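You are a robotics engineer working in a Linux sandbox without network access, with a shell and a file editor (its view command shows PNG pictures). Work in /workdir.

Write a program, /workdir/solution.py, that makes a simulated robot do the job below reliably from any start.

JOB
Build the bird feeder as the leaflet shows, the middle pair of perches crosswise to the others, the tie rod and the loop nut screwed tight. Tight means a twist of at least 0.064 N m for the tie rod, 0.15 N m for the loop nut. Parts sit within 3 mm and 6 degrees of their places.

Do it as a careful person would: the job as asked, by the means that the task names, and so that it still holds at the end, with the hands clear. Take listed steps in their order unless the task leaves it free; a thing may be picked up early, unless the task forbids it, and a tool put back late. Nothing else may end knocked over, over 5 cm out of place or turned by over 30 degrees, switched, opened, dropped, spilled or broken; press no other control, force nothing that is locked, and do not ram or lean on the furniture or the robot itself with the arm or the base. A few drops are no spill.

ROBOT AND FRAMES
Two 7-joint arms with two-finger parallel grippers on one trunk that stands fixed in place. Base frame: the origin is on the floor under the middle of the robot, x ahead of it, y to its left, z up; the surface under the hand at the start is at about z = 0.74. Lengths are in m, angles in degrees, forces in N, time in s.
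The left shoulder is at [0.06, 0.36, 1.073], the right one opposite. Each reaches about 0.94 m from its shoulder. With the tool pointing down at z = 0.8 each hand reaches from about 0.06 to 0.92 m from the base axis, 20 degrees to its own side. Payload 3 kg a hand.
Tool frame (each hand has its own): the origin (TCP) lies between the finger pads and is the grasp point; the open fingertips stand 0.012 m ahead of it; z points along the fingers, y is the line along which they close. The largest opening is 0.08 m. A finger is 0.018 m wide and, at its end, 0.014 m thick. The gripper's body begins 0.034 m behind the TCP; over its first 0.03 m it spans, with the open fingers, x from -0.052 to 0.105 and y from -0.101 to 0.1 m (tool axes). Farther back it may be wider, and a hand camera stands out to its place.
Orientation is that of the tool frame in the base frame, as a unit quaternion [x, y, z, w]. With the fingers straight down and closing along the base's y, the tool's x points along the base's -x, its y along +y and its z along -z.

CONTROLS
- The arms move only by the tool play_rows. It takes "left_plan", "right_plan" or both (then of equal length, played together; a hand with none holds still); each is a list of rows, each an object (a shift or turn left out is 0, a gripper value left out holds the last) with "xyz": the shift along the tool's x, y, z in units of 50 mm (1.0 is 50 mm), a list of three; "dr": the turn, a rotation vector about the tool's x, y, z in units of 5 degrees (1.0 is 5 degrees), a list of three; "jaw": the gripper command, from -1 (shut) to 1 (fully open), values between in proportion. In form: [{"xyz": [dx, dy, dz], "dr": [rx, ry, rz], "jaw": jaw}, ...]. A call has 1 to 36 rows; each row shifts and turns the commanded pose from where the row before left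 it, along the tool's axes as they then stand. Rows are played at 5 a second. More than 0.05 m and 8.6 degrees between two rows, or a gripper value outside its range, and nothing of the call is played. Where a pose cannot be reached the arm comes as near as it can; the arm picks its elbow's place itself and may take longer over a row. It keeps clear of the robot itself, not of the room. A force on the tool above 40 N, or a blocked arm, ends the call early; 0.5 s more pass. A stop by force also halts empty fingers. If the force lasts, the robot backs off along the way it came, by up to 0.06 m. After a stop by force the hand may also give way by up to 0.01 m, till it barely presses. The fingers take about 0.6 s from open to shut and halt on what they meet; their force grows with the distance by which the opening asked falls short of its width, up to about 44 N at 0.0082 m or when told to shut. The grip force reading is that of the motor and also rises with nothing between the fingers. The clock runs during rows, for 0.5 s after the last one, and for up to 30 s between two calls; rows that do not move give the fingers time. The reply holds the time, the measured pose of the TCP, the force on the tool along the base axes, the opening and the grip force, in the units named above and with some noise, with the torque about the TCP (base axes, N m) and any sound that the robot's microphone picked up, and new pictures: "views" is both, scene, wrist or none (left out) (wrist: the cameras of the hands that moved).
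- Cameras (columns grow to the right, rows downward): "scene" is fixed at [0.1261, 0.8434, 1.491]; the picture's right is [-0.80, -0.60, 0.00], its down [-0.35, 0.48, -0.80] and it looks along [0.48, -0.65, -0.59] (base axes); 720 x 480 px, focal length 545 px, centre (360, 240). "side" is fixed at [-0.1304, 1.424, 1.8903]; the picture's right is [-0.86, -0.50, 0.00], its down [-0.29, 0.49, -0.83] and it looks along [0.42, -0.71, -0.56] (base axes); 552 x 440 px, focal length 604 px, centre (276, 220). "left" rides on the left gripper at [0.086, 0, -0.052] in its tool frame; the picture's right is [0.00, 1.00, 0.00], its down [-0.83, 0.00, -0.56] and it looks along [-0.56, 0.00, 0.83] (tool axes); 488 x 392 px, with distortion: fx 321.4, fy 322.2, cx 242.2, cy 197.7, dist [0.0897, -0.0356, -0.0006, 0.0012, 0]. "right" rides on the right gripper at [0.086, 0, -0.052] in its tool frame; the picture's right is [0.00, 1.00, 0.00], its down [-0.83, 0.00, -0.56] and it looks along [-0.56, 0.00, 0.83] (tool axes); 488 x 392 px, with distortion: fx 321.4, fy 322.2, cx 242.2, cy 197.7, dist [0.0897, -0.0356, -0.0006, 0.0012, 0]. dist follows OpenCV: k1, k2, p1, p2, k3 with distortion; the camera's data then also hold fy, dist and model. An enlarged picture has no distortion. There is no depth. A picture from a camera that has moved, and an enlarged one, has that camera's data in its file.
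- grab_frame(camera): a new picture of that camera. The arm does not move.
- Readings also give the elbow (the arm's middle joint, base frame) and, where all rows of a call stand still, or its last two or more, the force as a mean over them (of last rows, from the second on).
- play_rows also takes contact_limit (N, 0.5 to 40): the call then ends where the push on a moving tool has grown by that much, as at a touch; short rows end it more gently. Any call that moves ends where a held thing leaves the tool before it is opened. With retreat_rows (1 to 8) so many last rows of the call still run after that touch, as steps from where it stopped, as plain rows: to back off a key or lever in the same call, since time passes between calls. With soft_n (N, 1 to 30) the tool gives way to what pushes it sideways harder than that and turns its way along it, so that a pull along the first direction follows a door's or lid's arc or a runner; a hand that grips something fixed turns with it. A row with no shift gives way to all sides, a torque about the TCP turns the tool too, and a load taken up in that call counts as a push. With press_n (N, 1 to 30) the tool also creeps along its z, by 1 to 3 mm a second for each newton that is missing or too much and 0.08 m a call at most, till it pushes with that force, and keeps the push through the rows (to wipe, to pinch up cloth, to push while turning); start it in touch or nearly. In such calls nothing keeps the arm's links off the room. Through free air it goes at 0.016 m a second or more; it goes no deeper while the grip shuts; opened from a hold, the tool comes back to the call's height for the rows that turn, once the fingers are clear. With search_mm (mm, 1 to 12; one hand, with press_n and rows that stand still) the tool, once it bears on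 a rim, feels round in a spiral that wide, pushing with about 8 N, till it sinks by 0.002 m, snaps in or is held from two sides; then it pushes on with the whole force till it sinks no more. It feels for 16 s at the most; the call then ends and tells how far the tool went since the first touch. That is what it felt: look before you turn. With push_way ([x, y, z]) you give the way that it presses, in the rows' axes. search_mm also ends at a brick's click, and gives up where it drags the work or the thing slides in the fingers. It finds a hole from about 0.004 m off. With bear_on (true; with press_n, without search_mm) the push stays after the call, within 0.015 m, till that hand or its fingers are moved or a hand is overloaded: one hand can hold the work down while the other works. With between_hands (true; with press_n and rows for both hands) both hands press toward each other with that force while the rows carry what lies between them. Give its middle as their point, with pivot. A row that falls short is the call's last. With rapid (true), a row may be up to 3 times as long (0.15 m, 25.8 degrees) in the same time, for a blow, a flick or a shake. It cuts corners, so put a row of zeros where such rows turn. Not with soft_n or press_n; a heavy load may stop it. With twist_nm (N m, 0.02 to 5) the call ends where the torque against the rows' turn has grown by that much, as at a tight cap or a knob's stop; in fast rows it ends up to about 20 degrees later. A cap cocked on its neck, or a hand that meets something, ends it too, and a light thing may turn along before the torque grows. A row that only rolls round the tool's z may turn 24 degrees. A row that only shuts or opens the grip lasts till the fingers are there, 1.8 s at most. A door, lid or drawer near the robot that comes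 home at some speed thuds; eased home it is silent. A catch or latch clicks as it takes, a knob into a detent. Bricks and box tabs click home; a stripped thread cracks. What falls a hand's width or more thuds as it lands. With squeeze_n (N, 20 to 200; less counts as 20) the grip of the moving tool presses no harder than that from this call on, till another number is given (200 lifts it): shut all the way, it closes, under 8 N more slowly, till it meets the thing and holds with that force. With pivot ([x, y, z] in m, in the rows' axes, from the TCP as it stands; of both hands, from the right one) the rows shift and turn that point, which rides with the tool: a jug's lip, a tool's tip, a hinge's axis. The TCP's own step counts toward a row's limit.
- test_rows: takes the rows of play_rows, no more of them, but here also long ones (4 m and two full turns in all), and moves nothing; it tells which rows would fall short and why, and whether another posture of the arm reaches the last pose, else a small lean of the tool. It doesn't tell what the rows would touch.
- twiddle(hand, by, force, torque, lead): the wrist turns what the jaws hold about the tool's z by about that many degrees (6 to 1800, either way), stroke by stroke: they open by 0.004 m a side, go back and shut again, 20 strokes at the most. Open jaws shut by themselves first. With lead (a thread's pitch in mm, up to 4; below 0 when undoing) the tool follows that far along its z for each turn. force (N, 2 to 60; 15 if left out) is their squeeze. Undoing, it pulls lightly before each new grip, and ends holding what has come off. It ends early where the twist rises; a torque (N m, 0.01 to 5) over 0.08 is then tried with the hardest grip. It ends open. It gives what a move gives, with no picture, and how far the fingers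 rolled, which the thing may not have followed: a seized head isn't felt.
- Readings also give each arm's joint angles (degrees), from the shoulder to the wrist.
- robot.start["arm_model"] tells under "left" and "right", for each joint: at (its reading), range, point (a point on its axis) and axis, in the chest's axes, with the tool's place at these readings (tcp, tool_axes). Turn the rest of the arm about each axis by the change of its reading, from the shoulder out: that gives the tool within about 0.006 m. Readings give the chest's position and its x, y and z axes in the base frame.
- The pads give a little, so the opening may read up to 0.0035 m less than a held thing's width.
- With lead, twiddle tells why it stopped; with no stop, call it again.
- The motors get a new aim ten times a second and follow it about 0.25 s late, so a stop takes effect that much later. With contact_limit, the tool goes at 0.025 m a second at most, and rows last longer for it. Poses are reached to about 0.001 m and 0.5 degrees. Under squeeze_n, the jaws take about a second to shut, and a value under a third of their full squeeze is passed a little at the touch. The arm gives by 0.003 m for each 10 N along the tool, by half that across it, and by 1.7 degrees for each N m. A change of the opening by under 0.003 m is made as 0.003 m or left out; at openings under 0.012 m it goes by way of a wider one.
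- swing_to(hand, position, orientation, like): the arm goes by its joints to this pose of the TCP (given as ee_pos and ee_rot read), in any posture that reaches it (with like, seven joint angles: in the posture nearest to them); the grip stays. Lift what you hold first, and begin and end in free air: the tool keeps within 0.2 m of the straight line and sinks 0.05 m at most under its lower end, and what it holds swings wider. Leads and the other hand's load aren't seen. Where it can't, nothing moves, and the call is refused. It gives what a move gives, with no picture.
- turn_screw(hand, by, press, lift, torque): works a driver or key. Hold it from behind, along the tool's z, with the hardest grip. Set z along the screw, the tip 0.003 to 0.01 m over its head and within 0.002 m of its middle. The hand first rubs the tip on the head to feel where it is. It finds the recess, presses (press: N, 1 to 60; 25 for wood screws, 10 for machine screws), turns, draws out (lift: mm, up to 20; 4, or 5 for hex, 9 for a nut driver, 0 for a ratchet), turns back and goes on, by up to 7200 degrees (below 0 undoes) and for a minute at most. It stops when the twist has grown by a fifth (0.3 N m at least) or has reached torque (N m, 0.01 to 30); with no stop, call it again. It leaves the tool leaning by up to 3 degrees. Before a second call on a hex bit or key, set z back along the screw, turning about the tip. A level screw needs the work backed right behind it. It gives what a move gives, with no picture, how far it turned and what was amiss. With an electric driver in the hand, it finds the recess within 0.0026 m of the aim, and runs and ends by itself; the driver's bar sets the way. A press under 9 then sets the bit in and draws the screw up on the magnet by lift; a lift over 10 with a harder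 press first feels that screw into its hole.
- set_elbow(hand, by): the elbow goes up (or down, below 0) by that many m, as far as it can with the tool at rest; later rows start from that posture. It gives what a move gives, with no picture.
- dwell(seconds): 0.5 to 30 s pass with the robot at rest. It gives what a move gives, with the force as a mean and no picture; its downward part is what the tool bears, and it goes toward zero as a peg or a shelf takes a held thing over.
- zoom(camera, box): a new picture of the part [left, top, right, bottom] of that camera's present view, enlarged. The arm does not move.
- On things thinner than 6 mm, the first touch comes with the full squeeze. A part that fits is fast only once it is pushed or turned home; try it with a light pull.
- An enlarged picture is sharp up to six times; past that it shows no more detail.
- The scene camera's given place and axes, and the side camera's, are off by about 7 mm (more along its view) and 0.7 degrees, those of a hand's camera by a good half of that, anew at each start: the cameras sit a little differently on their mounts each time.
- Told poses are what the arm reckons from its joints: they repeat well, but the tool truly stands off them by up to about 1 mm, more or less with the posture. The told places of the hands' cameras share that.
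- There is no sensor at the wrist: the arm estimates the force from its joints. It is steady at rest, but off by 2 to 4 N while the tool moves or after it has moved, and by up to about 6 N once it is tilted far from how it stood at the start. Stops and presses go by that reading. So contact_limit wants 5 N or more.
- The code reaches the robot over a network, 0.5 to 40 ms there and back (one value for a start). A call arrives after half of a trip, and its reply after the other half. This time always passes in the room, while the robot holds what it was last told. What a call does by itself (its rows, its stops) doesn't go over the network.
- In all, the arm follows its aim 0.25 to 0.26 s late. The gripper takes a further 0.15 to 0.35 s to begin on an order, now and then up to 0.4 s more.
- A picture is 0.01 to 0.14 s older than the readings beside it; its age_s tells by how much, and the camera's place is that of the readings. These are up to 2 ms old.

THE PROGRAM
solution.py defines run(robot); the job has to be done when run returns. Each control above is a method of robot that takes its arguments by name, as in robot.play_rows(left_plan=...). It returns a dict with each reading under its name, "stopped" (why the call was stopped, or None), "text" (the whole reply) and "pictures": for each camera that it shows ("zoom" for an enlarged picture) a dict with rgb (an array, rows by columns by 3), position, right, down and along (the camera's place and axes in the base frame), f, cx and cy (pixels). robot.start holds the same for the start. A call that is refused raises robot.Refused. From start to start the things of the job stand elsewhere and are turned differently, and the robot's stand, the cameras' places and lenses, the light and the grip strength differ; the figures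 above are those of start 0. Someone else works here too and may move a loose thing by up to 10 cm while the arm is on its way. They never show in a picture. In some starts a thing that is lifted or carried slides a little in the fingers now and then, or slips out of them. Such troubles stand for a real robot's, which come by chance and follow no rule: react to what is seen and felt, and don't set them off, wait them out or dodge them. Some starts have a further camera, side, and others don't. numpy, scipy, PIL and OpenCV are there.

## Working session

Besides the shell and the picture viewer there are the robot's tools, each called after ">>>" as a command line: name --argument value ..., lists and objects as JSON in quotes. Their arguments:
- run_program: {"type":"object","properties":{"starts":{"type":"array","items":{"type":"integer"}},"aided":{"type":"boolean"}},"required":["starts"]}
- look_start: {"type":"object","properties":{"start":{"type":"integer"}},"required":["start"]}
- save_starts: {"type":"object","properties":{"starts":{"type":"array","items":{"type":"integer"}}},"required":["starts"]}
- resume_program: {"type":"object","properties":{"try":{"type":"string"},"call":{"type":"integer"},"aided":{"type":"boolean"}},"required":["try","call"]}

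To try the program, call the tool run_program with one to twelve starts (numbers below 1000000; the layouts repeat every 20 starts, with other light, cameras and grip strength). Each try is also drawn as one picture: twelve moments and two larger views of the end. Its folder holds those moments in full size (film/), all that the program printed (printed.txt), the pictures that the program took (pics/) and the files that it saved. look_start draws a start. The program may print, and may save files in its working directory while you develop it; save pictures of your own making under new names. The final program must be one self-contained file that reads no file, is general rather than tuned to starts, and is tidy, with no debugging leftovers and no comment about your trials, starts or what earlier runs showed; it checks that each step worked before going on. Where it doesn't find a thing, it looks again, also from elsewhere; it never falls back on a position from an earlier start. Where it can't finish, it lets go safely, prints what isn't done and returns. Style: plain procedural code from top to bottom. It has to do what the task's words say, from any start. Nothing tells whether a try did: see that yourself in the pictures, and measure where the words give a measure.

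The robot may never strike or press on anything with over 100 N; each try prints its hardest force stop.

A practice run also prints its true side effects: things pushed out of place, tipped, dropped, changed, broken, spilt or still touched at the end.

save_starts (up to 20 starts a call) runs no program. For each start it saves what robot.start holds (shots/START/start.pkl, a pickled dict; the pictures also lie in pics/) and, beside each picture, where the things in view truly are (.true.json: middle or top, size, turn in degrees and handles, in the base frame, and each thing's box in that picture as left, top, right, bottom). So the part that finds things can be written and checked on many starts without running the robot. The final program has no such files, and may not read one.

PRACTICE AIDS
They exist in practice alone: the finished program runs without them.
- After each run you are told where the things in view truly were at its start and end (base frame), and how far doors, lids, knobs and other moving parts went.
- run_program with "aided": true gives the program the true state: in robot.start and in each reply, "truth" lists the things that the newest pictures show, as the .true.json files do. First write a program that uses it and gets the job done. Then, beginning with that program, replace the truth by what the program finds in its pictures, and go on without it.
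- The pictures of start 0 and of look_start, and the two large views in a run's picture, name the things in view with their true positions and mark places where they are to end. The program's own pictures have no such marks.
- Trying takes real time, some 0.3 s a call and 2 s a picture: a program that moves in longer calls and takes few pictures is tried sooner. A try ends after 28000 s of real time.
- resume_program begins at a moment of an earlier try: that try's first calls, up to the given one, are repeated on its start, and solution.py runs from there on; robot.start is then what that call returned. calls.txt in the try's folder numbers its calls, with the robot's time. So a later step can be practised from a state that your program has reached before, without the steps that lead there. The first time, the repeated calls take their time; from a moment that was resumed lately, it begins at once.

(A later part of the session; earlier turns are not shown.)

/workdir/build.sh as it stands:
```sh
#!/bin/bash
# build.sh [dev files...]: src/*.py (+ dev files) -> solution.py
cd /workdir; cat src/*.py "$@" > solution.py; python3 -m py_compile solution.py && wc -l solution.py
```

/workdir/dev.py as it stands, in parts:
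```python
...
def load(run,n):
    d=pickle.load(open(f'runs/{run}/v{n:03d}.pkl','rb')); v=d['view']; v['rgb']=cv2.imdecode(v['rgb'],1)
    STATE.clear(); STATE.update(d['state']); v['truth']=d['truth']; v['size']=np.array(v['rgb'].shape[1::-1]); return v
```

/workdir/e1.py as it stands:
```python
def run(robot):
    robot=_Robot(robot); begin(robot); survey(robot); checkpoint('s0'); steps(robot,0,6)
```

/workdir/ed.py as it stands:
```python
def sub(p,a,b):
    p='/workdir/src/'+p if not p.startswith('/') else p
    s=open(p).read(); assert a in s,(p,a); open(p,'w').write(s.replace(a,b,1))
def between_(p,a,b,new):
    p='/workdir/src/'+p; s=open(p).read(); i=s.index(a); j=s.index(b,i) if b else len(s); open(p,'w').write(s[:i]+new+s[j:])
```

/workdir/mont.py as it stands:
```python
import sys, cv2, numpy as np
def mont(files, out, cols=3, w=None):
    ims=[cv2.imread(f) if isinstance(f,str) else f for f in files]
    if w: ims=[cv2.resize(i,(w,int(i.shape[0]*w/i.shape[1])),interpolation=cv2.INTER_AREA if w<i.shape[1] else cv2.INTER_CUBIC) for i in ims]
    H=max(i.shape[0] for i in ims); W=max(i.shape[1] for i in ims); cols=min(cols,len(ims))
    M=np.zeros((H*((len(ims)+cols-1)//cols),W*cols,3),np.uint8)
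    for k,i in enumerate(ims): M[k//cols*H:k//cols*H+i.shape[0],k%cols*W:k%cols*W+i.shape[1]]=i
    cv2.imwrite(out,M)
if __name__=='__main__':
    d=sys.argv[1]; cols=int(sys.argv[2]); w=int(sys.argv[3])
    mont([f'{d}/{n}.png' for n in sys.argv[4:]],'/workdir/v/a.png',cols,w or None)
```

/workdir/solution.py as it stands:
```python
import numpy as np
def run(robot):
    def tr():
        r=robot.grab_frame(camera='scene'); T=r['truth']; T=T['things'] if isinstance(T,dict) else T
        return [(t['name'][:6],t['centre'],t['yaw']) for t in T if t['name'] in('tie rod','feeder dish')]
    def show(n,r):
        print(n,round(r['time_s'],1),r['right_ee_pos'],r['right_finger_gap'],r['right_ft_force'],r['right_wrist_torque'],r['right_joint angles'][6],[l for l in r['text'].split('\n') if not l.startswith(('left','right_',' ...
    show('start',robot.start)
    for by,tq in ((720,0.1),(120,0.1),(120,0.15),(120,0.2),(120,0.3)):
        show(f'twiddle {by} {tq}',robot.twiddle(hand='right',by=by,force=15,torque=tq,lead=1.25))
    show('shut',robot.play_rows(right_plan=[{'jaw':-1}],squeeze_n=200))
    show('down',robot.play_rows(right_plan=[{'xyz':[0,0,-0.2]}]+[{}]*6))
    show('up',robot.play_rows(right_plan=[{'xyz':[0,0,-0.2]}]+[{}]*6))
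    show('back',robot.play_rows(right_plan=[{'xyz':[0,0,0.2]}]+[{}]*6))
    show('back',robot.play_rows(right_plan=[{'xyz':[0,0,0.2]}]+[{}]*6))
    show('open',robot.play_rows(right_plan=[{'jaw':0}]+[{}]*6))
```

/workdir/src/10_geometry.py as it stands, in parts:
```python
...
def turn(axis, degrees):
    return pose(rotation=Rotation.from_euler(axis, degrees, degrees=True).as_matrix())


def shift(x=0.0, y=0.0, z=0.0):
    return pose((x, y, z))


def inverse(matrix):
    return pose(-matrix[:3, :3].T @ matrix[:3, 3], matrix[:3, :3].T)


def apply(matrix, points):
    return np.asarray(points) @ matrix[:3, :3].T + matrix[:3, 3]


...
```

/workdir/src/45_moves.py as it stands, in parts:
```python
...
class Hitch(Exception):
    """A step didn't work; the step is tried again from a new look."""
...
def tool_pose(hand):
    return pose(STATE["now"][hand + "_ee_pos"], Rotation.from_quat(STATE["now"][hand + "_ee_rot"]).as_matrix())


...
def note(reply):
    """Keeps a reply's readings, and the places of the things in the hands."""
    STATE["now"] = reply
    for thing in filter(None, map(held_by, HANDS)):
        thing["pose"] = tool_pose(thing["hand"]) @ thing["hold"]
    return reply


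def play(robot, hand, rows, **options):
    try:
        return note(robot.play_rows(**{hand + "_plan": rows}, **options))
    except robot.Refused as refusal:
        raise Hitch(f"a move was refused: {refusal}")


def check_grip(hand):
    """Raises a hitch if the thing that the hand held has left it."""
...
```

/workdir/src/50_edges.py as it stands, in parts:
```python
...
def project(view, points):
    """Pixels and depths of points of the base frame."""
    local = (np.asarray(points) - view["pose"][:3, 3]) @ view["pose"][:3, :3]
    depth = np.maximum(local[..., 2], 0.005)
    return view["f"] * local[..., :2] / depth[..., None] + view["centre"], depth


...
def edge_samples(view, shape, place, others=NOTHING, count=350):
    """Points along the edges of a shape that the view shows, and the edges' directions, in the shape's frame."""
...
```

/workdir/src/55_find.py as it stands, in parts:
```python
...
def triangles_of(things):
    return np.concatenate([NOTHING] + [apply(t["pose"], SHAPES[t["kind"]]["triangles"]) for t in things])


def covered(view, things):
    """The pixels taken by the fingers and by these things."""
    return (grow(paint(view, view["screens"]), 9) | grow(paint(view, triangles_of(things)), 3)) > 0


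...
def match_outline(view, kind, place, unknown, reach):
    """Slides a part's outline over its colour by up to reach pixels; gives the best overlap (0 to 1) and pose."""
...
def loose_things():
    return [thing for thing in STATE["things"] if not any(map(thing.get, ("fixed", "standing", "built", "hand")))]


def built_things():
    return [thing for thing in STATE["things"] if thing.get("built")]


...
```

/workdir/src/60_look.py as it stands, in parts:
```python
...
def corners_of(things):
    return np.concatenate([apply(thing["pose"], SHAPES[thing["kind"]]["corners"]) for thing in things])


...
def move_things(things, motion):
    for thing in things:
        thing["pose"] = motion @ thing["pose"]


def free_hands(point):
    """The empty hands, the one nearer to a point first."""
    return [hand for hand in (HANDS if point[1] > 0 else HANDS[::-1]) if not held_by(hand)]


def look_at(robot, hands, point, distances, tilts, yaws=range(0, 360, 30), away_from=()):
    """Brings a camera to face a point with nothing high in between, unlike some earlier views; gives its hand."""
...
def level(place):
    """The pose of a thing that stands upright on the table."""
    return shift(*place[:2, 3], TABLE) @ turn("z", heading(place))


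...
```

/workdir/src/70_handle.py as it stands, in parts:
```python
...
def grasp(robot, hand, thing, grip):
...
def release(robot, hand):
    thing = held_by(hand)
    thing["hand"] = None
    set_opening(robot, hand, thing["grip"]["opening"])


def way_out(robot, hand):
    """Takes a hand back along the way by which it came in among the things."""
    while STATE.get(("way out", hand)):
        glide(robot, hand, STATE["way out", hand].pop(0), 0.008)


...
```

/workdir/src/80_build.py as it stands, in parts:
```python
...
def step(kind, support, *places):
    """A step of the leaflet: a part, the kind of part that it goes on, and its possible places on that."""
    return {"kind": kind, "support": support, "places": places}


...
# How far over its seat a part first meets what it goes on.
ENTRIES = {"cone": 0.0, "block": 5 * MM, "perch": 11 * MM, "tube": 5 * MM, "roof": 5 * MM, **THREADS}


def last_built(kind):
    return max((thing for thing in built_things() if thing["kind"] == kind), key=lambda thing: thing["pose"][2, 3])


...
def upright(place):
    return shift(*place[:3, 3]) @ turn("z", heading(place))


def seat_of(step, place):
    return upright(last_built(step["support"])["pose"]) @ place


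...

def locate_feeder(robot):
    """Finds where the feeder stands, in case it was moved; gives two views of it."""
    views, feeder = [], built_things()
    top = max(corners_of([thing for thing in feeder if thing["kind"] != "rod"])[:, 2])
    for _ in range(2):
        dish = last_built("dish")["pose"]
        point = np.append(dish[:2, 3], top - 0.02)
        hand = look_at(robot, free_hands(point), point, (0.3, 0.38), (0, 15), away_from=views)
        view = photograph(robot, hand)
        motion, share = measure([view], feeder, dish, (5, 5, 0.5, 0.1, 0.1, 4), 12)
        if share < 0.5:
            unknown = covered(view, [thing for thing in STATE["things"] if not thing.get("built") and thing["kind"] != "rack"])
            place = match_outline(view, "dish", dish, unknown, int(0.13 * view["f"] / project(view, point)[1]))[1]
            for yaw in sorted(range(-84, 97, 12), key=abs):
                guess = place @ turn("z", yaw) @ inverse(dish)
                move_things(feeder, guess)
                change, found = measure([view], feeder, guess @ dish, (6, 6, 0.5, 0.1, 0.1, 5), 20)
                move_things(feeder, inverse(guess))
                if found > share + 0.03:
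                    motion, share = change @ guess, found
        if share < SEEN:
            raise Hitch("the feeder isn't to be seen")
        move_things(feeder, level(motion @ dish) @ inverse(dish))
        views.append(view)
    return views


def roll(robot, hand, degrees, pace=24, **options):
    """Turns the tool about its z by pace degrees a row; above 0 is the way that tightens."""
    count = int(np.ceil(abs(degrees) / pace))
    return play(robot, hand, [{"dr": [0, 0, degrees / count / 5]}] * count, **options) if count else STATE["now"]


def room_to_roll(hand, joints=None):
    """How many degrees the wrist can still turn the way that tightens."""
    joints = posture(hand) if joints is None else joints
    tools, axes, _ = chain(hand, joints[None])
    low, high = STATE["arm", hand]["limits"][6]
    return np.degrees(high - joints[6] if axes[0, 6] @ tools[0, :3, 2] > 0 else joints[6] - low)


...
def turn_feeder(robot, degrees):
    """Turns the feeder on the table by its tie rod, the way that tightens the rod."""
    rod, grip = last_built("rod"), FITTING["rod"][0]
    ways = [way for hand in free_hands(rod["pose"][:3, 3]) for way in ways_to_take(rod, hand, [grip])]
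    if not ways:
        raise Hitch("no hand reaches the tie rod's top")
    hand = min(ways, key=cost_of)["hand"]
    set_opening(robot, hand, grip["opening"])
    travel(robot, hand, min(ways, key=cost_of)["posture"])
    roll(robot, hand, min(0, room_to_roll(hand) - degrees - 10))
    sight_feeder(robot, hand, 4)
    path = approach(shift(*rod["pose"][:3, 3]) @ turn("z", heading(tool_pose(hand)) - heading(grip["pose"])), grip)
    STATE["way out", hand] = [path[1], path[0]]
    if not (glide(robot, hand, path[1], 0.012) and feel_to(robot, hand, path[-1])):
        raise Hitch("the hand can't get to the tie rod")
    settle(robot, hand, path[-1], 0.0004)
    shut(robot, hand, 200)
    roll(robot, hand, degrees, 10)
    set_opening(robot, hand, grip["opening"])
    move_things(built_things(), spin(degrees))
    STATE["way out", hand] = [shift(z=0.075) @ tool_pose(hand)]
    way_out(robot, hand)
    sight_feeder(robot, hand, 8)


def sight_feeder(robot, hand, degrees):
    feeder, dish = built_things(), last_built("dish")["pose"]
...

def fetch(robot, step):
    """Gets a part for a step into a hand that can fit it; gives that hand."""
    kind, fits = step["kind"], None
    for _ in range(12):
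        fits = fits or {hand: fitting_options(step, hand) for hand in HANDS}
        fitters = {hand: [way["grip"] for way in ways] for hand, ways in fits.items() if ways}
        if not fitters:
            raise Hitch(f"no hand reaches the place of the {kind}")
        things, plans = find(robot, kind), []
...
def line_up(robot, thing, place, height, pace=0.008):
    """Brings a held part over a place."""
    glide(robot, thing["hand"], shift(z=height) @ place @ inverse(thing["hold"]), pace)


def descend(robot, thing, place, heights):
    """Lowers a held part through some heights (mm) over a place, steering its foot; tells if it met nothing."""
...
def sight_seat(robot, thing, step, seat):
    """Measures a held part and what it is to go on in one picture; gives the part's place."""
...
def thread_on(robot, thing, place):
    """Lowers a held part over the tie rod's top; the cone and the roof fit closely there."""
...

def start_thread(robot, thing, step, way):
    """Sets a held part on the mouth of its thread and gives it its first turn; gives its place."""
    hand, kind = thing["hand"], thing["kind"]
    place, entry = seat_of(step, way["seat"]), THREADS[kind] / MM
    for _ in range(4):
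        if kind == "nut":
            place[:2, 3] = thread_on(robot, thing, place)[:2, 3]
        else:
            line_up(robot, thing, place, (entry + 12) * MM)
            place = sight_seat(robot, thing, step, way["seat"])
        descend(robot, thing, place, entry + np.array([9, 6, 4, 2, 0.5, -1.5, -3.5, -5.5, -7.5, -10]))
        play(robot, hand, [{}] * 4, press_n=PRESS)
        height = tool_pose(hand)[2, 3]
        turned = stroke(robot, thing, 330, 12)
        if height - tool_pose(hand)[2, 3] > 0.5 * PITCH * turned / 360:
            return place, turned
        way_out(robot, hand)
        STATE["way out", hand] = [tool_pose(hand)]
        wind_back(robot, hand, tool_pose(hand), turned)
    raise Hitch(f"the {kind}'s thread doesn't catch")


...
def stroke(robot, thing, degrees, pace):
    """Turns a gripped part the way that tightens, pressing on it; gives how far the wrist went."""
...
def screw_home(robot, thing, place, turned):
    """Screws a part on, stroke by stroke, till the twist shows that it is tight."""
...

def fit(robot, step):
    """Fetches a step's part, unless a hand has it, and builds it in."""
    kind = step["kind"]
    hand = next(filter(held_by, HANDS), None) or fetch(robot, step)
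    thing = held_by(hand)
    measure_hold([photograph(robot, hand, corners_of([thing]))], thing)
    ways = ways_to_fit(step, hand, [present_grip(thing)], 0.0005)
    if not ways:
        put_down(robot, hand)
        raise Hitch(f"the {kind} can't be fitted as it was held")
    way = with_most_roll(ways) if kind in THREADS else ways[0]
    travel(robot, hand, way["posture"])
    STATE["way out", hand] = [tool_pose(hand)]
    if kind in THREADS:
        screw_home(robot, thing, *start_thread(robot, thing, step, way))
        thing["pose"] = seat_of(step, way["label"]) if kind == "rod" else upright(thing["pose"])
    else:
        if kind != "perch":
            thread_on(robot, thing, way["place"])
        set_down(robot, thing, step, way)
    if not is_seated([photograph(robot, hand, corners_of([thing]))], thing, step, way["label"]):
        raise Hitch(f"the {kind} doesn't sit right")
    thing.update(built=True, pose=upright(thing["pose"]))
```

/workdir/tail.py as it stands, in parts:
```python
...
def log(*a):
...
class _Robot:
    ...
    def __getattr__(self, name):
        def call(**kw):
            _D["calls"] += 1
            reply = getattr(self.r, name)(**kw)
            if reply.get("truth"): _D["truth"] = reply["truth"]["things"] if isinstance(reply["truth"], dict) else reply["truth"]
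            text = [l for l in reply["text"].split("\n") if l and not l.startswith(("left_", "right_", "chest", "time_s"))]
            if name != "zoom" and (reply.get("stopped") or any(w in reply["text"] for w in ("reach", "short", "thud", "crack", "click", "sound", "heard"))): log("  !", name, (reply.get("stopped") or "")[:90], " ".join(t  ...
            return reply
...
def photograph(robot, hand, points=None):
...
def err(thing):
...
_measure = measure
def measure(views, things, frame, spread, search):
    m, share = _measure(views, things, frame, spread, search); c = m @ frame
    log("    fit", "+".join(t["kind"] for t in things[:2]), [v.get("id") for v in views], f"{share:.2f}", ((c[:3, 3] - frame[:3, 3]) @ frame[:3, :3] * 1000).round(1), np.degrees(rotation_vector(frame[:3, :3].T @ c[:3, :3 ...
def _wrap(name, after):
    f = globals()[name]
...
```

```bash
cd /workdir
cat > /tmp/p1.py <<'E'
import sys; sys.path.insert(0,'/workdir')
from ed import *
between_('80_build.py','def locate_feeder(robot):','def room_to_roll(','''def fit_feeder(view, guess, degrees):
    """The dish's pose near a guess, turned by up to some degrees, in which a view shows the feeder, and the share."""
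    feeder, dish, fits = built_things(), last_built("dish")["pose"], []
    for yaw in sorted(range(-(degrees // 8) * 8, degrees + 1, 8), key=abs):
        start = guess @ turn("z", yaw)
        move_things(feeder, start @ inverse(dish))
        motion, share = measure([view], feeder, start, (5, 5, 0.5, 0.1, 0.1, 3), 10)
        move_things(feeder, dish @ inverse(start))
        fits.append((level(motion @ start), share - 0.0003 * abs(yaw)))
    return max(fits, key=lambda fit: fit[1])


def move_feeder(place, share):
    if share < SEEN:
        raise Hitch("the feeder isn't where it was seen")
    move_things(built_things(), place @ inverse(last_built("dish")["pose"]))


def sight_feeder(robot, hand, degrees):
    view = photograph(robot, hand, corners_of(built_things()))
    move_feeder(*fit_feeder(view, last_built("dish")["pose"], degrees))


def locate_feeder(robot):
    """Finds where the feeder stands, in case it was moved; gives two views of it."""
    views = []
    top = corners_of([thing for thing in built_things() if thing["kind"] != "rod"])[:, 2].max()
    for degrees in (48, 0):
        dish = last_built("dish")["pose"]
        point = np.append(dish[:2, 3], top - 0.02)
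        hand = look_at(robot, free_hands(point), point, (0.3, 0.38), (0, 15), away_from=views)
        view = photograph(robot, hand)
        fits = [fit_feeder(view, dish, degrees)]
        if fits[0][1] < 0.55:
            unknown = covered(view, [thing for thing in loose_things() if COLOURS[thing["kind"]] != "green"])
            reach = int(0.13 * view["f"] / project(view, point)[1])
            fits.append(fit_feeder(view, match_outline(view, "dish", dish, unknown, reach)[1], 96))
        move_feeder(*max(fits, key=lambda fit: fit[1]))
        views.append(view)
    return views


def rolling(degrees, pace=24):
    """Rows that turn the tool about its z by pace degrees each; above 0 is the way that tightens."""
    count = int(abs(degrees) / pace) + 1
    return [{"dr": [0, 0, float(degrees) / count / 5]}] * count


def advancing(distance):
    return [{"xyz": [0, 0, float(distance) / 0.05]}]


''')
sub('80_build.py','roll(robot, hand, min(0, room_to_roll(hand) - degrees - 10))','play(robot, hand, rolling(min(0, room_to_roll(hand) - degrees - 10)))')
sub('80_build.py','roll(robot, hand, degrees, 10)','play(robot, hand, rolling(degrees, 10))')
between_('80_build.py','''    sight_feeder(robot, hand, 8)


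def sight_feeder''','def fetch(','''    sight_feeder(robot, hand, 24)


''')
between_('80_build.py','def start_thread(','def fit(robot','''def stroke(robot, hand, degrees, pace, **options):
    """Turns a gripped part the way that tightens, leaning on it; tells whether a rising twist has stopped it."""
    play(robot, hand, advancing(LEAN + PITCH * degrees / 360))
    stopped = play(robot, hand, rolling(degrees, pace), **options)["stopped"]
    play(robot, hand, advancing(-LEAN))
    check_grip(hand)
    return bool(options and stopped)


def has_caught(robot, thing, step):
    """Lifts a part a little, and sees whether what it is screwed to comes along."""
    hand, support = thing["hand"], last_built(step["support"])
    play(robot, hand, advancing(-0.004) * 2)
    view = photograph(robot, hand, corners_of([support]))
    play(robot, hand, advancing(0.004) * 2)
    motion, share = measure([view], [support], support["pose"], (3, 3, 6, 1.5, 1.5, 5), 10)
    return share < SEEN or (motion @ support["pose"])[2, 3] - support["pose"][2, 3] > 0.003


def start_thread(robot, thing, step, way):
    """Sets a held part on the mouth of its thread and gives it its first turn; gives that turn's degrees."""
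    hand, kind = thing["hand"], thing["kind"]
    place, entry = seat_of(step, way["seat"]), THREADS[kind] / MM
    for _ in range(4):
        if kind == "nut":
            place[:2, 3] = thread_on(robot, thing, place)[:2, 3]
        else:
            line_up(robot, thing, place, (entry + 12) * MM)
            place = sight_seat(robot, thing, step, way["seat"])
        descend(robot, thing, place, entry + np.array([9, 6, 4, 2, 0.5, -1.5, -3.5, -5.5, -7.5, -10]))
        turned = room_to_roll(hand)
        stroke(robot, hand, turned, 12)
        if has_caught(robot, thing, step):
            return turned
        play(robot, hand, advancing(-0.015) + rolling(-turned))
    raise Hitch(f"the {kind}'s thread doesn't catch")


def screw_rod(robot, hand, rod, turned):
    """Runs the gripped tie rod down in long strokes, and tightens it; tells whether the twist showed it tight."""
    grip, left = rod["grip"], THREADS["rod"] / PITCH * 360 - turned
    release(robot, hand)
    while left > 1.5 * ROLL:
        play(robot, hand, rolling(room_to_roll(hand) - ROLL))
        grasp(robot, hand, rod, grip)
        stroke(robot, hand, ROLL, 20)
        release(robot, hand)
        left -= ROLL
    reply = note(robot.twiddle(hand=hand, by=max(left, 0) + 400, force=15, torque=0.1, lead=PITCH / MM))
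    play(robot, hand, rolling(min(0, room_to_roll(hand) - 40)))
    grasp(robot, hand, rod, grip)
    stopped = stroke(robot, hand, 24, 3, twist_nm=0.18)
    release(robot, hand)
    return stopped or "torque asked" in reply["text"]


def screw_nut(robot, hand, nut, turned):
    """Runs the gripped loop nut down in half turns till the twist rises; tells whether it did."""
    grip, tight = nut["grip"], False
    release(robot, hand)
    while not tight and turned < THREADS["nut"] / PITCH * 360 + 900:
        play(robot, hand, rolling(-180))
        grasp(robot, hand, nut, grip)
        degrees = min(room_to_roll(hand), 200)
        tight = stroke(robot, hand, degrees, 12, twist_nm=0.25)
        release(robot, hand)
        turned += degrees
    return tight


''')
sub('80_build.py','''        screw_home(robot, thing, *start_thread(robot, thing, step, way))
        thing["pose"] = seat_of(step, way["label"]) if kind == "rod" else upright(thing["pose"])
''','''        tight = (screw_rod if kind == "rod" else screw_nut)(robot, hand, thing, start_thread(robot, thing, step, way))
        STATE["way out", hand] = [shift(z=0.075) @ tool_pose(hand)]
        way_out(robot, hand)
        sight_feeder(robot, hand, 48)
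        thing["pose"] = seat_of(step, way["label"]) if kind == "rod" else upright(thing["pose"])
        if not tight:
            raise Hitch(f"the {kind} doesn't get tight")
''')
sub('80_build.py','''"roof": 5 * MM, **THREADS}
''','''"roof": 5 * MM, **THREADS}
ROLL = 300          # degrees of the wrist's range that a stroke takes
LEAN = 3 * MM       # how far the hand is sent past a part that it leans on; the arm's give makes 10 N of that
''')
E
python3 /tmp/p1.py && cat >> tail.py <<'E'
_wrap("has_caught", lambda r, robot, t, st: log("  caught", r))
_wrap("stroke", lambda r, robot, h, d, p: log("  stroke", round(d), r, tool_pose(h)[:3, 3], STATE["now"][h + "_ft_force"], STATE["now"][h + "_wrist_torque"][2]))
_wrap("sight_feeder", lambda r, robot, h, d: log("  feeder", err(last_built("dish"))))
_wrap("locate_feeder", lambda r, robot: log("  located", err(last_built("dish"))))
E
python3 - <<'E'
import sys; sys.path.insert(0,'/workdir')
from ed import *
sub('/workdir/tail.py','("reach", "short", "thud", "crack", "click", "sound", "heard")','("reach", "short", "thud", "crack", "click", "sound", "heard", "strokes")')
sub('/workdir/tail.py','''def measure(views, things, frame, spread, search):
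    m, share = _measure(views, things, frame, spread, search); c = m @ frame
''','''def measure(views, things, frame, spread, search):
    m, share = _measure(views, things, frame, spread, search); c = m @ frame
    if _tb.extract_stack()[-2].name == "fit_feeder": return m, share
''')
E
echo "def run(robot):
    robot=_Robot(robot); begin(robot); survey(robot); checkpoint('s0'); steps(robot,0,len(LEAFLET))" > e1.py; ./build.sh tail.py e1.py
```

```text
1983 solution.py
```

>>> run_program --starts '[1,2,8,9]' --aided true

```text
start 1: the program ran to its end; ended at 368 s after 209 calls; force stops 0; side effects: bf perch3 is still touched; picture: runs/020_start1/film.png
truly, at the start (base frame, m): feeder dish middle [0.61, -0.051, 0.75], turned 107.0 degrees; seed cone middle [0.396, 0.004, 0.754], turned -119.0 degrees; port block middle [0.381, 0.228, 0.759], turned 92.0 degrees; perch middle [0.376, -0.163, 0.746], turned -142.0 degrees; perch middle [0.571, -0.306, 0.761], turned -156.0 degrees; seed tube middle [0.472, 0.264, 0.765], turned 103.0 degrees; port block middle [0.526, 0.134, 0.759], turned -81.0 degrees; perch middle [0.586, -0.339, 0.761], turned -156.0 degrees; perch middle [0.601, -0.372, 0.761], turned -156.0 degrees; seed tube middle [0.514, 0.436, 0.765], turned -81.0 degrees; port block middle [0.651, 0.151, 0.759], turned 10.0 degrees; perch middle [0.615, -0.405, 0.761], turned -156.0 degrees; perch middle [0.63, -0.438, 0.761], turned -156.0 degrees; seed tube middle [0.65, 0.263, 0.765], turned 163.0 degrees; feeder roof middle [0.428, -0.299, 0.76], turned 85.0 degrees; tie rod middle [0.67, -0.471, 0.888], turned -66.0 degrees
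truly, at the end (base frame, m): feeder dish middle [0.612, -0.052, 0.75], turned 97.0 degrees; seed cone middle [0.612, -0.051, 0.774], turned 40.0 degrees; port block middle [0.612, -0.052, 0.774], turned -83.0 degrees; perch middle [0.376, -0.163, 0.746], turned -142.0 degrees; perch middle [0.571, -0.306, 0.761], turned -156.0 degrees; seed tube middle [0.472, 0.264, 0.765], turned 103.0 degrees; port block middle [0.526, 0.134, 0.759], turned -81.0 degrees; perch middle [0.586, -0.339, 0.761], turned -156.0 degrees; perch middle [0.619, -0.109, 0.791], turned -82.0 degrees; seed tube middle [0.514, 0.436, 0.765], turned -81.0 degrees; port block middle [0.651, 0.151, 0.759], turned 10.0 degrees; perch middle [0.615, -0.405, 0.761], turned -156.0 degrees; perch middle [0.63, -0.438, 0.761], turned -156.0 degrees; seed tube middle [0.65, 0.263, 0.765], turned 163.0 degrees; feeder roof middle [0.428, -0.299, 0.76], turned 85.0 degrees; tie rod middle [0.612, -0.052, 0.896], turned 159.0 degrees

start 2: the program ran to its end; ended at 389 s after 227 calls; force stops 0; side effects: none; picture: runs/020_start2/film.png
truly, at the start (base frame, m): feeder dish middle [0.664, 0.045, 0.75], turned -10.0 degrees; seed cone middle [0.483, 0.389, 0.754], turned -168.0 degrees; port block middle [0.441, 0.234, 0.759], turned 166.0 degrees; perch middle [0.832, 0.037, 0.746], turned 86.0 degrees; perch middle [0.614, -0.124, 0.761], turned 170.0 degrees; seed tube middle [0.785, 0.345, 0.765], turned 77.0 degrees; port block middle [0.655, 0.201, 0.759], turned -90.0 degrees; perch middle [0.608, -0.16, 0.761], turned 170.0 degrees; perch middle [0.601, -0.195, 0.761], turned 170.0 degrees; seed tube middle [0.547, 0.273, 0.765], turned 133.0 degrees; port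 block middle [0.491, 0.026, 0.759], turned 66.0 degrees; perch middle [0.595, -0.231, 0.761], turned 170.0 degrees; perch middle [0.616, -0.436, 0.746], turned -13.0 degrees; seed tube middle [0.765, 0.187, 0.765], turned 149.0 degrees; feeder roof middle [0.469, -0.203, 0.76], turned 85.0 degrees; tie rod middle [0.603, -0.316, 0.888], turned -100.0 degrees
truly, at the end (base frame, m): feeder dish middle [0.668, 0.046, 0.75], turned -23.0 degrees; seed cone middle [0.668, 0.046, 0.774], turned -30.0 degrees; port block middle [0.441, 0.234, 0.759], turned 166.0 degrees; perch middle [0.832, 0.037, 0.746], turned 86.0 degrees; perch middle [0.613, 0.07, 0.765], turned 157.0 degrees; seed tube middle [0.785, 0.345, 0.765], turned 77.0 degrees; port block middle [0.655, 0.201, 0.759], turned -90.0 degrees; perch middle [0.607, -0.16, 0.761], turned 170.0 degrees; perch middle [0.601, -0.195, 0.761], turned 170.0 degrees; seed tube middle [0.547, 0.273, 0.765], turned 133.0 degrees; port block middle [0.669, 0.046, 0.774], turned 157.0 degrees; perch middle [0.595, -0.231, 0.761], turned 170.0 degrees; perch middle [0.616, -0.436, 0.746], turned -13.0 degrees; seed tube middle [0.765, 0.187, 0.765], turned 149.0 degrees; feeder roof middle [0.469, -0.203, 0.76], turned 85.0 degrees; tie rod middle [0.668, 0.046, 0.896], turned 67.0 degrees

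start 8: the program ran to its end; ended at 358 s after 193 calls; force stops 0; side effects: none; picture: runs/020_start8/film.png
truly, at the start (base frame, m): feeder dish middle [0.536, 0.006, 0.75], turned -94.0 degrees; seed cone middle [0.392, 0.416, 0.754], turned -45.0 degrees; port block middle [0.355, 0.032, 0.759], turned 100.0 degrees; perch middle [0.373, -0.103, 0.746], turned 63.0 degrees; perch middle [0.663, -0.112, 0.761], turned -180.0 degrees; seed tube middle [0.445, 0.25, 0.765], turned -152.0 degrees; port block middle [0.328, 0.157, 0.759], turned -11.0 degrees; perch middle [0.663, -0.148, 0.761], turned -180.0 degrees; perch middle [0.663, -0.184, 0.761], turned -180.0 degrees; seed tube middle [0.478, 0.409, 0.765], turned -172.0 degrees; port block middle [0.638, 0.233, 0.759], turned -68.0 degrees; perch middle [0.592, -0.227, 0.75], turned -177.0 degrees; perch middle [0.521, -0.448, 0.746], turned 5.0 degrees; seed tube middle [0.587, 0.336, 0.765], turned -14.0 degrees; feeder roof middle [0.498, -0.177, 0.76], turned 84.0 degrees; tie rod middle [0.685, -0.303, 0.888], turned -90.0 degrees
truly, at the end (base frame, m): feeder dish middle [0.537, 0.006, 0.75], turned -100.0 degrees; seed cone middle [0.537, 0.006, 0.774], turned 102.0 degrees; port block middle [0.355, 0.032, 0.759], turned 100.0 degrees; perch middle [0.373, -0.103, 0.746], turned 63.0 degrees; perch middle [0.663, -0.112, 0.761], turned -180.0 degrees; seed tube middle [0.445, 0.25, 0.765], turned -152.0 degrees; port block middle [0.537, 0.006, 0.774], turned 80.0 degrees; perch middle [0.663, -0.148, 0.761], turned -180.0 degrees; perch middle [0.663, -0.184, 0.761], turned -180.0 degrees; seed tube middle [0.478, 0.409, 0.765], turned -172.0 degrees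; port block middle [0.638, 0.233, 0.759], turned -68.0 degrees; perch middle [0.592, -0.227, 0.75], turned -177.0 degrees; perch middle [0.521, -0.448, 0.746], turned 5.0 degrees; seed tube middle [0.587, 0.336, 0.765], turned -14.0 degrees; feeder roof middle [0.498, -0.177, 0.76], turned 84.0 degrees; tie rod middle [0.537, 0.006, 0.896], turned 112.0 degrees

start 9: the program ran to its end; ended at 310 s after 164 calls; force stops 0; side effects: none; picture: runs/020_start9/film.png
truly, at the start (base frame, m): feeder dish middle [0.435, 0.002, 0.75], turned 95.0 degrees; seed cone middle [0.327, 0.399, 0.754], turned 38.0 degrees; port block middle [0.335, 0.229, 0.759], turned -26.0 degrees; perch middle [0.609, 0.052, 0.746], turned 76.0 degrees; perch middle [0.638, -0.12, 0.746], turned -83.0 degrees; seed tube middle [0.512, 0.262, 0.765], turned -15.0 degrees; port block middle [0.281, 0.08, 0.759], turned 4.0 degrees; perch middle [0.537, -0.197, 0.761], turned 180.0 degrees; perch middle [0.537, -0.233, 0.761], turned 180.0 degrees; seed tube middle [0.445, 0.345, 0.765], turned -12.0 degrees; port block middle [0.598, 0.141, 0.759], turned -72.0 degrees; perch middle [0.537, -0.269, 0.761], turned 180.0 degrees; perch middle [0.537, -0.305, 0.761], turned 180.0 degrees; seed tube middle [0.594, 0.314, 0.765], turned -145.0 degrees; feeder roof middle [0.37, -0.191, 0.76], turned 106.0 degrees; tie rod middle [0.56, -0.352, 0.888], turned -90.0 degrees
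truly, at the end (base frame, m): feeder dish middle [0.435, 0.001, 0.75], turned 84.0 degrees; seed cone middle [0.435, 0.002, 0.774], turned 31.0 degrees; port block middle [0.335, 0.229, 0.759], turned -26.0 degrees; perch middle [0.609, 0.052, 0.746], turned 76.0 degrees; perch middle [0.638, -0.12, 0.746], turned -83.0 degrees; seed tube middle [0.512, 0.262, 0.765], turned -15.0 degrees; port block middle [0.281, 0.08, 0.759], turned 4.0 degrees; perch middle [0.537, -0.197, 0.761], turned 180.0 degrees; perch middle [0.537, -0.233, 0.761], turned 180.0 degrees; seed tube middle [0.445, 0.345, 0.765], turned -12.0 degrees; port block middle [0.606, 0.214, 0.759], turned -71.0 degrees; perch middle [0.537, -0.269, 0.761], turned 180.0 degrees; perch middle [0.537, -0.305, 0.761], turned 180.0 degrees; seed tube middle [0.594, 0.314, 0.765], turned -145.0 degrees; feeder roof middle [0.37, -0.191, 0.76], turned 106.0 degrees; tie rod middle [0.435, 0.001, 0.896], turned 84.0 degrees
```

```bash
cd /workdir && cat > lg.sh <<'E'
#!/bin/bash
# lg.sh RUN [from-pattern] : compact log
f=/workdir/runs/$1/log.txt
awk -v p="${2:-.}" '$0~p{on=1} on' $f | grep -v -E '^\s+(~|\^|File|r = f|fit\(|return )|^    [a-z_]+.*\(|^$|    fit ' | sed -e 's/the force on the tool changed by as much as was asked.*/TOUCH/' -e 's/play_rows stopped in //' | cut -c1-${3:-170}
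E
chmod +x lg.sh; ./lg.sh 020_start1; for s in 2 8 9; do echo "=== $s"; ./lg.sh 020_start$s 'STEP 0' | grep -E 'twiddle|caught|stroke 24|feeder|seated' | head -6;  ./lg.sh 020_start$s 'STEP 2'; done
```

```text
[67s c39 v18] checkpoint s0 cpu 31 real 100
[67s c39 v18] STEP 0 rod
[84s c44 v19]   sharpen right rod err [-0.3 -1.  -0. ] lean 0.2/0 yaw 24.1/-66.0
[89s c47 v19]   grasp right rod 0.0119
[92s c49 v20]   hold err [-0.2 -0.3  0.8] lean 0.2/0 yaw 24.0/-66.0
[100s c54 v22]   hold err [-0.4  1.6  1.2] lean 0.4/0 yaw -103.1/167.0
[100s c54 v22]   support err [0.  1.6 0.1] lean 0.0/0 yaw 17.1/107.0
[105s c61 v22]   ! row 3 (right hand): TOUCH
[106s c61 v22]   descend False [-0.3  0.7  8.7] [0.7, 1.0, -0.3]
[114s c64 v22]   stroke 309 False [ 0.6106 -0.0511  1.0191] [-0.5, 1.6, -0.4] 0.28
[115s c67 v23]   caught True
[121s c70 v23]   grasp right rod 0.0119
[126s c73 v23]   stroke 300 False [ 0.6098 -0.051   1.0181] [1.7, 2.9, 0.2] 0.42
[132s c76 v23]   grasp right rod 0.0119
[137s c79 v23]   stroke 300 False [ 0.6105 -0.0514  1.0168] [1.2, 2.1, 0.9] 0.16
[142s c82 v23]   grasp right rod 0.0119
[147s c85 v23]   stroke 300 False [ 0.6102 -0.0514  1.0151] [0.0, 0.6, -1.0] 0.24
[153s c88 v23]   grasp right rod 0.0119
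[159s c91 v23]   stroke 300 False [ 0.6101 -0.0512  1.0142] [0.8, 1.3, 0.8] 0.22
[165s c94 v23]   grasp right rod 0.0119
[170s c97 v23]   stroke 300 False [ 0.6102 -0.0512  1.0138] [0.9, 1.0, -0.6] 0.13
[175s c100 v23]   grasp right rod 0.0119
[181s c103 v23]   stroke 300 False [ 0.6102 -0.0511  1.0123] [0.2, 1.1, -1.3] 0.11
[183s c105 v23]   ! twiddle the twist at the wrist rose to the torque asked for fingers rolled: 42.0 strokes: 2 stopped: the twist at the wrist rose to the torque asked f
[207s c107 v23]   grasp right rod 0.0119
[208s c109 v23]   ! row 3 (right hand): the torque grew by the amount asked; the commanded pose is  
[210s c110 v23]   stroke 24 True [ 0.6106 -0.0503  1.014 ] [1.6, 1.2, -5.5] 0.26
[214s c113 v24]   feeder err [ 1.  -0.8  0. ] lean 0.0/0 yaw 7.4/97.0
[214s c114 v25]   seated True [0.0018 0.2211] err [ 0.7 -2.2  0. ] lean 0.2/0 yaw 7.4/159.0
[214s c114 v25] checkpoint s1 cpu 33 real 244
[214s c114 v25] STEP 1 cone
[221s c117 v26]   looked cone [('cone', 0.8, 'err [0.7 0.1 0.2] lean 0.1/0 yaw 0.8/-119.0')]
[228s c120 v27]   sharpen right cone err [ 1.  -0.8 -0.6] lean 0.2/0 yaw -45.1/-119.0
[233s c123 v27]   grasp right cone 0.018
[236s c125 v28]   hold err [ 0.7 -0.7  1.7] lean 0.3/0 yaw -45.6/-118.0
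[242s c129 v29]   hold err [0.3 0.5 1.2] lean 0.0/0 yaw 112.5/40.0
[242s c130 v30]   rod top [ 0.611  -0.0496  1.04  ] axis [ 0.612  -0.0508]
[255s c141 v30]   descend True [  0.5   0.1 -21.8] [1.2, -0.5, -1.3]
[270s c148 v30]   descend True [0.3 0.2 0.8] [1.4, -1.4, 0.8]
[274s c152 v31]   seated True [0.0009 0.1524] err [0.  0.1 0.9] lean 0.2/0 yaw 7.4/40.0
[274s c152 v31] checkpoint s2 cpu 36 real 308
[274s c152 v31] STEP 2 block
[283s c156 v32]   looked block [('block', 0.56, 'err [ 0.9  0.3 -0. ] lean 0.2/0 yaw 91.7/92.0')]
[290s c159 v33]   sharpen left block err [1.3 0.2 0.3] lean 0.4/0 yaw 91.8/92.0
[298s c164 v33]   grasp left block 0.058
[301s c166 v34]   hold err [0.5 0.1 0.7] lean 0.5/0 yaw 92.6/93.0
[307s c170 v35]   hold err [-0.5 -0.1  0.1] lean 0.3/0 yaw -82.8/-83.0
[307s c171 v36]   rod top [ 0.6116 -0.0532  1.0399] axis [ 0.612  -0.0508]
[320s c174 v37]   hold err [-0.3 -0.3  0.8] lean 1.1/1 yaw -82.4/-82.0
[320s c174 v37]   support err [-0.4 -0.9  0. ] lean 0.0/0 yaw 7.3/97.0
[321s c176 v38]   hold err [-0.5  0.   0.5] lean 0.4/1 yaw -82.5/-82.0
[321s c176 v38]   support err [-0.5 -1.2  0.5] lean 0.0/0 yaw 7.3/97.0
[327s c183 v38]   descend True [ 0.4 -0.1  0.6] [4.0, 2.9, 0.5]
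[331s c187 v39]   seated True [0.0006 0.4969] err [-1.2 -0.4  0.7] lean 0.5/0 yaw 97.2/-83.0
[331s c187 v39] checkpoint s3 cpu 41 real 374
[331s c187 v39] STEP 3 perch
[339s c191 v40]   looked perch [('perch', 0.67, 'err [-0.9 -0.7 -0.2] lean 2.3/2 yaw -156.4/-156.0'), ('perch', 0.65, 'err [ 0.3 -0.6 -0.7] lean 1.9/2 yaw -155.6/-156.0')
[346s c194 v41]   sharpen right perch err [ 0.2 -1.2  0.4] lean 8.0/2 yaw -156.1/-156.0
[350s c196 v42]   sharpen right perch err [-0.9 -1.   0.2] lean 1.7/2 yaw -156.1/-156.0
[357s c201 v42]   grasp right perch 0.013
[360s c203 v43]   hold err [-3.2 -1.9  0.7] lean 0.1/2 yaw -156.8/-156.0
[366s c207 v44]   hold err [ 0.7 -4.4  0.7] lean 0.5/2 yaw -82.3/-82.0
[366s c207 v44]   support err [-0.2 -0.8  0.1] lean 0.0/0 yaw 97.1/-83.0
[367s c209 v44]   ! row 4 (right hand): TOUCH
[368s c209 v44]   descend False [ 0.2 -0.5 26.1] [0.3, 0.5, -0.3]
[368s c209 v44] PRINT Traceback (most recent call last):
<run_path>.Hitch: the perch doesn't go into its seat
[368s c209 v44] checkpoint fail cpu 46 real 411
=== 2
[132s c70 v23]   caught True
[196s c108 v23]   ! twiddle the twist at the wrist rose to the torque asked for fingers rolled: 64.0 strokes: 3 stopped: the twist at the wrist rose to the torque asked f
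[224s c113 v23]   stroke 24 True [0.6681 0.046  1.012 ] [0.7, 0.4, -4.2] 0.07
[228s c116 v24]   feeder err [-0.1 -1.5 -0. ] lean 0.0/0 yaw 66.2/-23.0
[228s c117 v25]   seated True [0.0011 0.201 ] err [ 0.3 -1.  -0.6] lean 0.2/0 yaw 66.2/67.0
[287s c155 v31]   seated True [0.0004 0.2869] err [ 0.1 -0.5  0.3] lean 0.3/0 yaw 66.2/-30.0
[287s c155 v31] STEP 2 block
[292s c158 v32]   looked block [('block', 0.53, 'err [ 1.1 -0.9 -0.3] lean 0.4/0 yaw 66.4/66.0')]
[300s c161 v33]   sharpen left block err [ 1.2  0.8 -0.5] lean 0.3/0 yaw -113.4/66.0
[308s c167 v33]   grasp left block 0.0579
[311s c169 v34]   hold err [ 0.7  1.  -1. ] lean 0.3/0 yaw -113.7/66.0
[320s c173 v35]   hold err [ 0.4 -0.8  0.1] lean 0.3/0 yaw -23.9/156.0
[320s c174 v36]   rod top [0.6701 0.0445 1.0397] axis [0.6679 0.0455]
[332s c177 v37]   hold err [-0.5 -0.9 -0.2] lean 0.3/0 yaw -24.0/156.0
[332s c177 v37]   support err [-0.9 -0.5 -0.5] lean 0.0/0 yaw 66.7/-23.0
[333s c179 v38]   hold err [-1.4 -0.7 -0.6] lean 0.4/1 yaw -22.9/157.0
[333s c179 v38]   support err [-0.9 -0.4 -0.5] lean 0.0/0 yaw 66.9/-23.0
[334s c181 v39]   hold err [-1.1 -0.1 -0.1] lean 0.2/0 yaw -23.1/157.0
[334s c181 v39]   support err [-1.  -0.6 -1. ] lean 0.0/0 yaw 66.9/-23.0
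[340s c188 v39]   descend True [-0.   0.4  0.8] [-0.2, 0.6, 2.5]
[344s c192 v40]   seated True [0.0009 0.39  ] err [-1.4 -0.1 -0.4] lean 0.4/0 yaw 157.0/157.0
[344s c192 v40] checkpoint s3 cpu 53 real 413
[344s c192 v40] STEP 3 perch
[355s c197 v41]   looked perch [('perch', 0.58, 'err [ 0.1 -0.  -0.7] lean 2.0/2 yaw 169.6/170.0'), ('perch', 0.72, 'err [ 0.6 -0.2 -0.6] lean 2.0/2 yaw 170.1/170.0'), ('
[362s c200 v42]   sharpen right perch err [-0.8 -0.4 -0.4] lean 2.1/2 yaw 169.9/170.0
[369s c206 v42]   grasp right perch 0.013
[372s c208 v43]   hold err [-0.6  0.4 -2.8] lean 3.5/2 yaw 169.2/170.0
[376s c212 v44]   hold err [-0.5  0.1 -0.4] lean 1.2/2 yaw 157.7/158.0
[376s c212 v44]   support err [-0.2  0.3 -0.1] lean 0.0/0 yaw 157.0/157.0
[377s c214 v45]   hold err [-0.5 -0.1 -0. ] lean 0.9/1 yaw 157.3/157.0
[377s c214 v45]   support err [-0.3  0.3 -0.1] lean 0.0/0 yaw 157.0/157.0
[378s c216 v46]   hold err [-0.2 -0.  -1. ] lean 0.3/1 yaw 157.0/157.0
[378s c216 v46]   support err [-0.1  0.3 -0.3] lean 0.0/0 yaw 157.0/157.0
[385s c223 v46]   descend True [ 0.7 -0.3  1.1] [1.4, 2.5, -0.8]
[390s c227 v47]   seated False [0.0008 4.1596] err [-1.  -0.7  0.7] lean 4.2/5 yaw 157.0/157.0
[390s c227 v47] PRINT Traceback (most recent call last):
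<run_path>.Hitch: the perch doesn't sit right
[390s c227 v47] checkpoint fail cpu 58 real 459
=== 8
[125s c66 v23]   caught True
[193s c104 v23]   ! twiddle the twist at the wrist rose to the torque asked for fingers rolled: 64.0 strokes: 3 stopped: the twist at the wrist rose to the torque asked f
[220s c109 v23]   stroke 24 True [0.5361 0.0054 1.0132] [-0.7, 1.1, -8.2] 0.06
[225s c112 v24]   feeder err [ 0.5 -0.5  0. ] lean 0.0/0 yaw 79.8/-100.0
[225s c113 v25]   seated True [0.0013 0.0419] err [ 1.  -0.2 -1.1] lean 0.0/0 yaw 79.8/112.0
[283s c151 v31]   seated True [0.0017 0.1583] err [0.3 0.4 1.1] lean 0.2/0 yaw 79.8/102.0
[283s c151 v31] STEP 2 block
[292s c156 v32]   looked block []
[298s c160 v33]   looked block [('block', 0.57, 'err [ 0.5  0.1 -0. ] lean 0.1/0 yaw 169.3/-11.0')]
[306s c163 v34]   sharpen left block err [ 0.7 -0.1  0.1] lean 0.2/0 yaw 169.4/-11.0
[312s c166 v34]   grasp left block 0.058
[315s c168 v35]   hold err [ 0.8 -0.3  0. ] lean 0.2/0 yaw 169.3/-11.0
[321s c172 v36]   hold err [ 0.6  0.4 -0.2] lean 0.2/0 yaw -100.1/80.0
[321s c173 v37]   rod top [0.5365 0.0027 1.0395] axis [0.5365 0.0055]
[334s c176 v38]   hold err [ 0.1  0.2 -0.2] lean 0.3/0 yaw -100.0/80.0
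[334s c176 v38]   support err [ 0.1  0.6 -0.4] lean 0.0/0 yaw 80.0/-100.0
[340s c183 v38]   descend True [-0.3  0.   1.4] [-0.9, 0.7, 0.9]
[344s c187 v39]   seated True [0.0002 0.2279] err [ 0.3  0.7 -0.3] lean 0.2/0 yaw 80.1/80.0
[344s c187 v39] checkpoint s3 cpu 49 real 407
[344s c187 v39] STEP 3 perch
[352s c191 v40]   looked perch [('perch', 0.66, 'err [0.4 0.1 0.2] lean 12.8/13 yaw 63.5/63.0')]
[358s c193 v40] PRINT Traceback (most recent call last):
<run_path>.Hitch: the left arm finds no clear way
[358s c193 v40] checkpoint fail cpu 52 real 419
=== 9
[127s c67 v23]   caught True
[195s c105 v23]   ! twiddle the twist at the wrist rose to the torque asked for fingers rolled: 38.0 strokes: 2 stopped: the twist at the wrist rose to the torque asked f
[224s c110 v23]   stroke 24 True [0.4353 0.003  1.0138] [1.4, 1.9, -5.6] -0.17
[229s c113 v24]   feeder err [-0.6 -0.8  0. ] lean 0.0/0 yaw -7.1/84.0
[229s c114 v25]   seated True [0.0012 0.2283] err [-0.5 -0.3 -1.2] lean 0.2/0 yaw -7.1/84.0
[287s c152 v31]   seated True [0.0008 0.2392] err [0.2 0.2 0.8] lean 0.2/0 yaw -7.1/31.0
[287s c152 v31] STEP 2 block
[291s c155 v32]   looked block [('block', 0.63, 'err [ 0.3 -0.1 -0.1] lean 0.1/0 yaw 108.2/-72.0')]
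[301s c160 v33]   sharpen right block err [-0.5 -0.   0.3] lean 0.2/0 yaw 108.0/-72.0
[310s c164 v33] PRINT Traceback (most recent call last):
<run_path>.Hitch: the fingers have missed the block
[310s c164 v33] checkpoint fail cpu 52 real 355
```

```bash
cd /workdir && cat > vw.py <<'E'
# vw.py run:n[:raw] ... -> v/a.png with model overlays
from dev import *
ims=[]
for a in sys.argv[1:]:
    p=a.split(':'); v=load(p[0],int(p[1]))
    th=[t for t in STATE['things'] if t['kind'] not in('leaflet',)]
    s=690/v['rgb'].shape[1]
    im=cv2.resize(v['rgb'][:,:,::-1].copy(),None,fx=s,fy=s,interpolation=cv2.INTER_CUBIC)
    if len(p)<3:
        for t in th:
            try: pts,_=edge_samples(v,SHAPES[t['kind']],t['pose'],triangles_of(o for o in th if o is not t),count=200)
            except Exception: continue
            for u in project(v,apply(t['pose'],pts))[0]: cv2.circle(im,tuple(np.round(((u+0.5)*s-0.5)*16).astype(int).tolist()),14,(255,0,255),-1,cv2.LINE_AA,4)
    cv2.putText(im,a,(5,18),0,0.55,(255,255,255),2); ims.append(im)
if len(ims)%2 and len(ims)>1: ims.append(ims[0]*0)
cv2.imwrite('v/a.png',np.vstack([np.hstack(ims[i:i+2]) for i in range(0,len(ims),2)]))
E
python3 vw.py 020_start2:46 020_start2:47:raw 020_start1:43:raw 020_start1:44; grep -E ' v4[2-4]\]     fit' runs/020_start1/log.txt
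```

```text
[350s c196 v42]     fit perch [40, 42] 0.72 [-0.1 -0.3  0.4] [0.  0.7 0.3]
[350s c196 v42]     fit perch [40, 42] 0.73 [-0.7 -0.2  0.9] [2.5 2.6 0.6]
[350s c196 v42]     fit perch [42] 0.72 [ 0. -0.  0.] [0. 0. 0.]
[360s c203 v43]     fit perch [43] 0.50 [ 0.7 -0.1  0.7] [ 0.  -0.5  0. ]
[360s c203 v43]     fit perch [43] 0.55 [ 2.7 -0.1  0. ] [0.4 1.6 0.4]
[366s c207 v44]     fit perch [44] 0.61 [ 0.6  0.2 -1.7] [-0.1 -0.7 -0.2]
[366s c207 v44]     fit block [44] 0.75 [-0.5 -0.7 -0.6] [-0.1 -0.1 -0.2]
```

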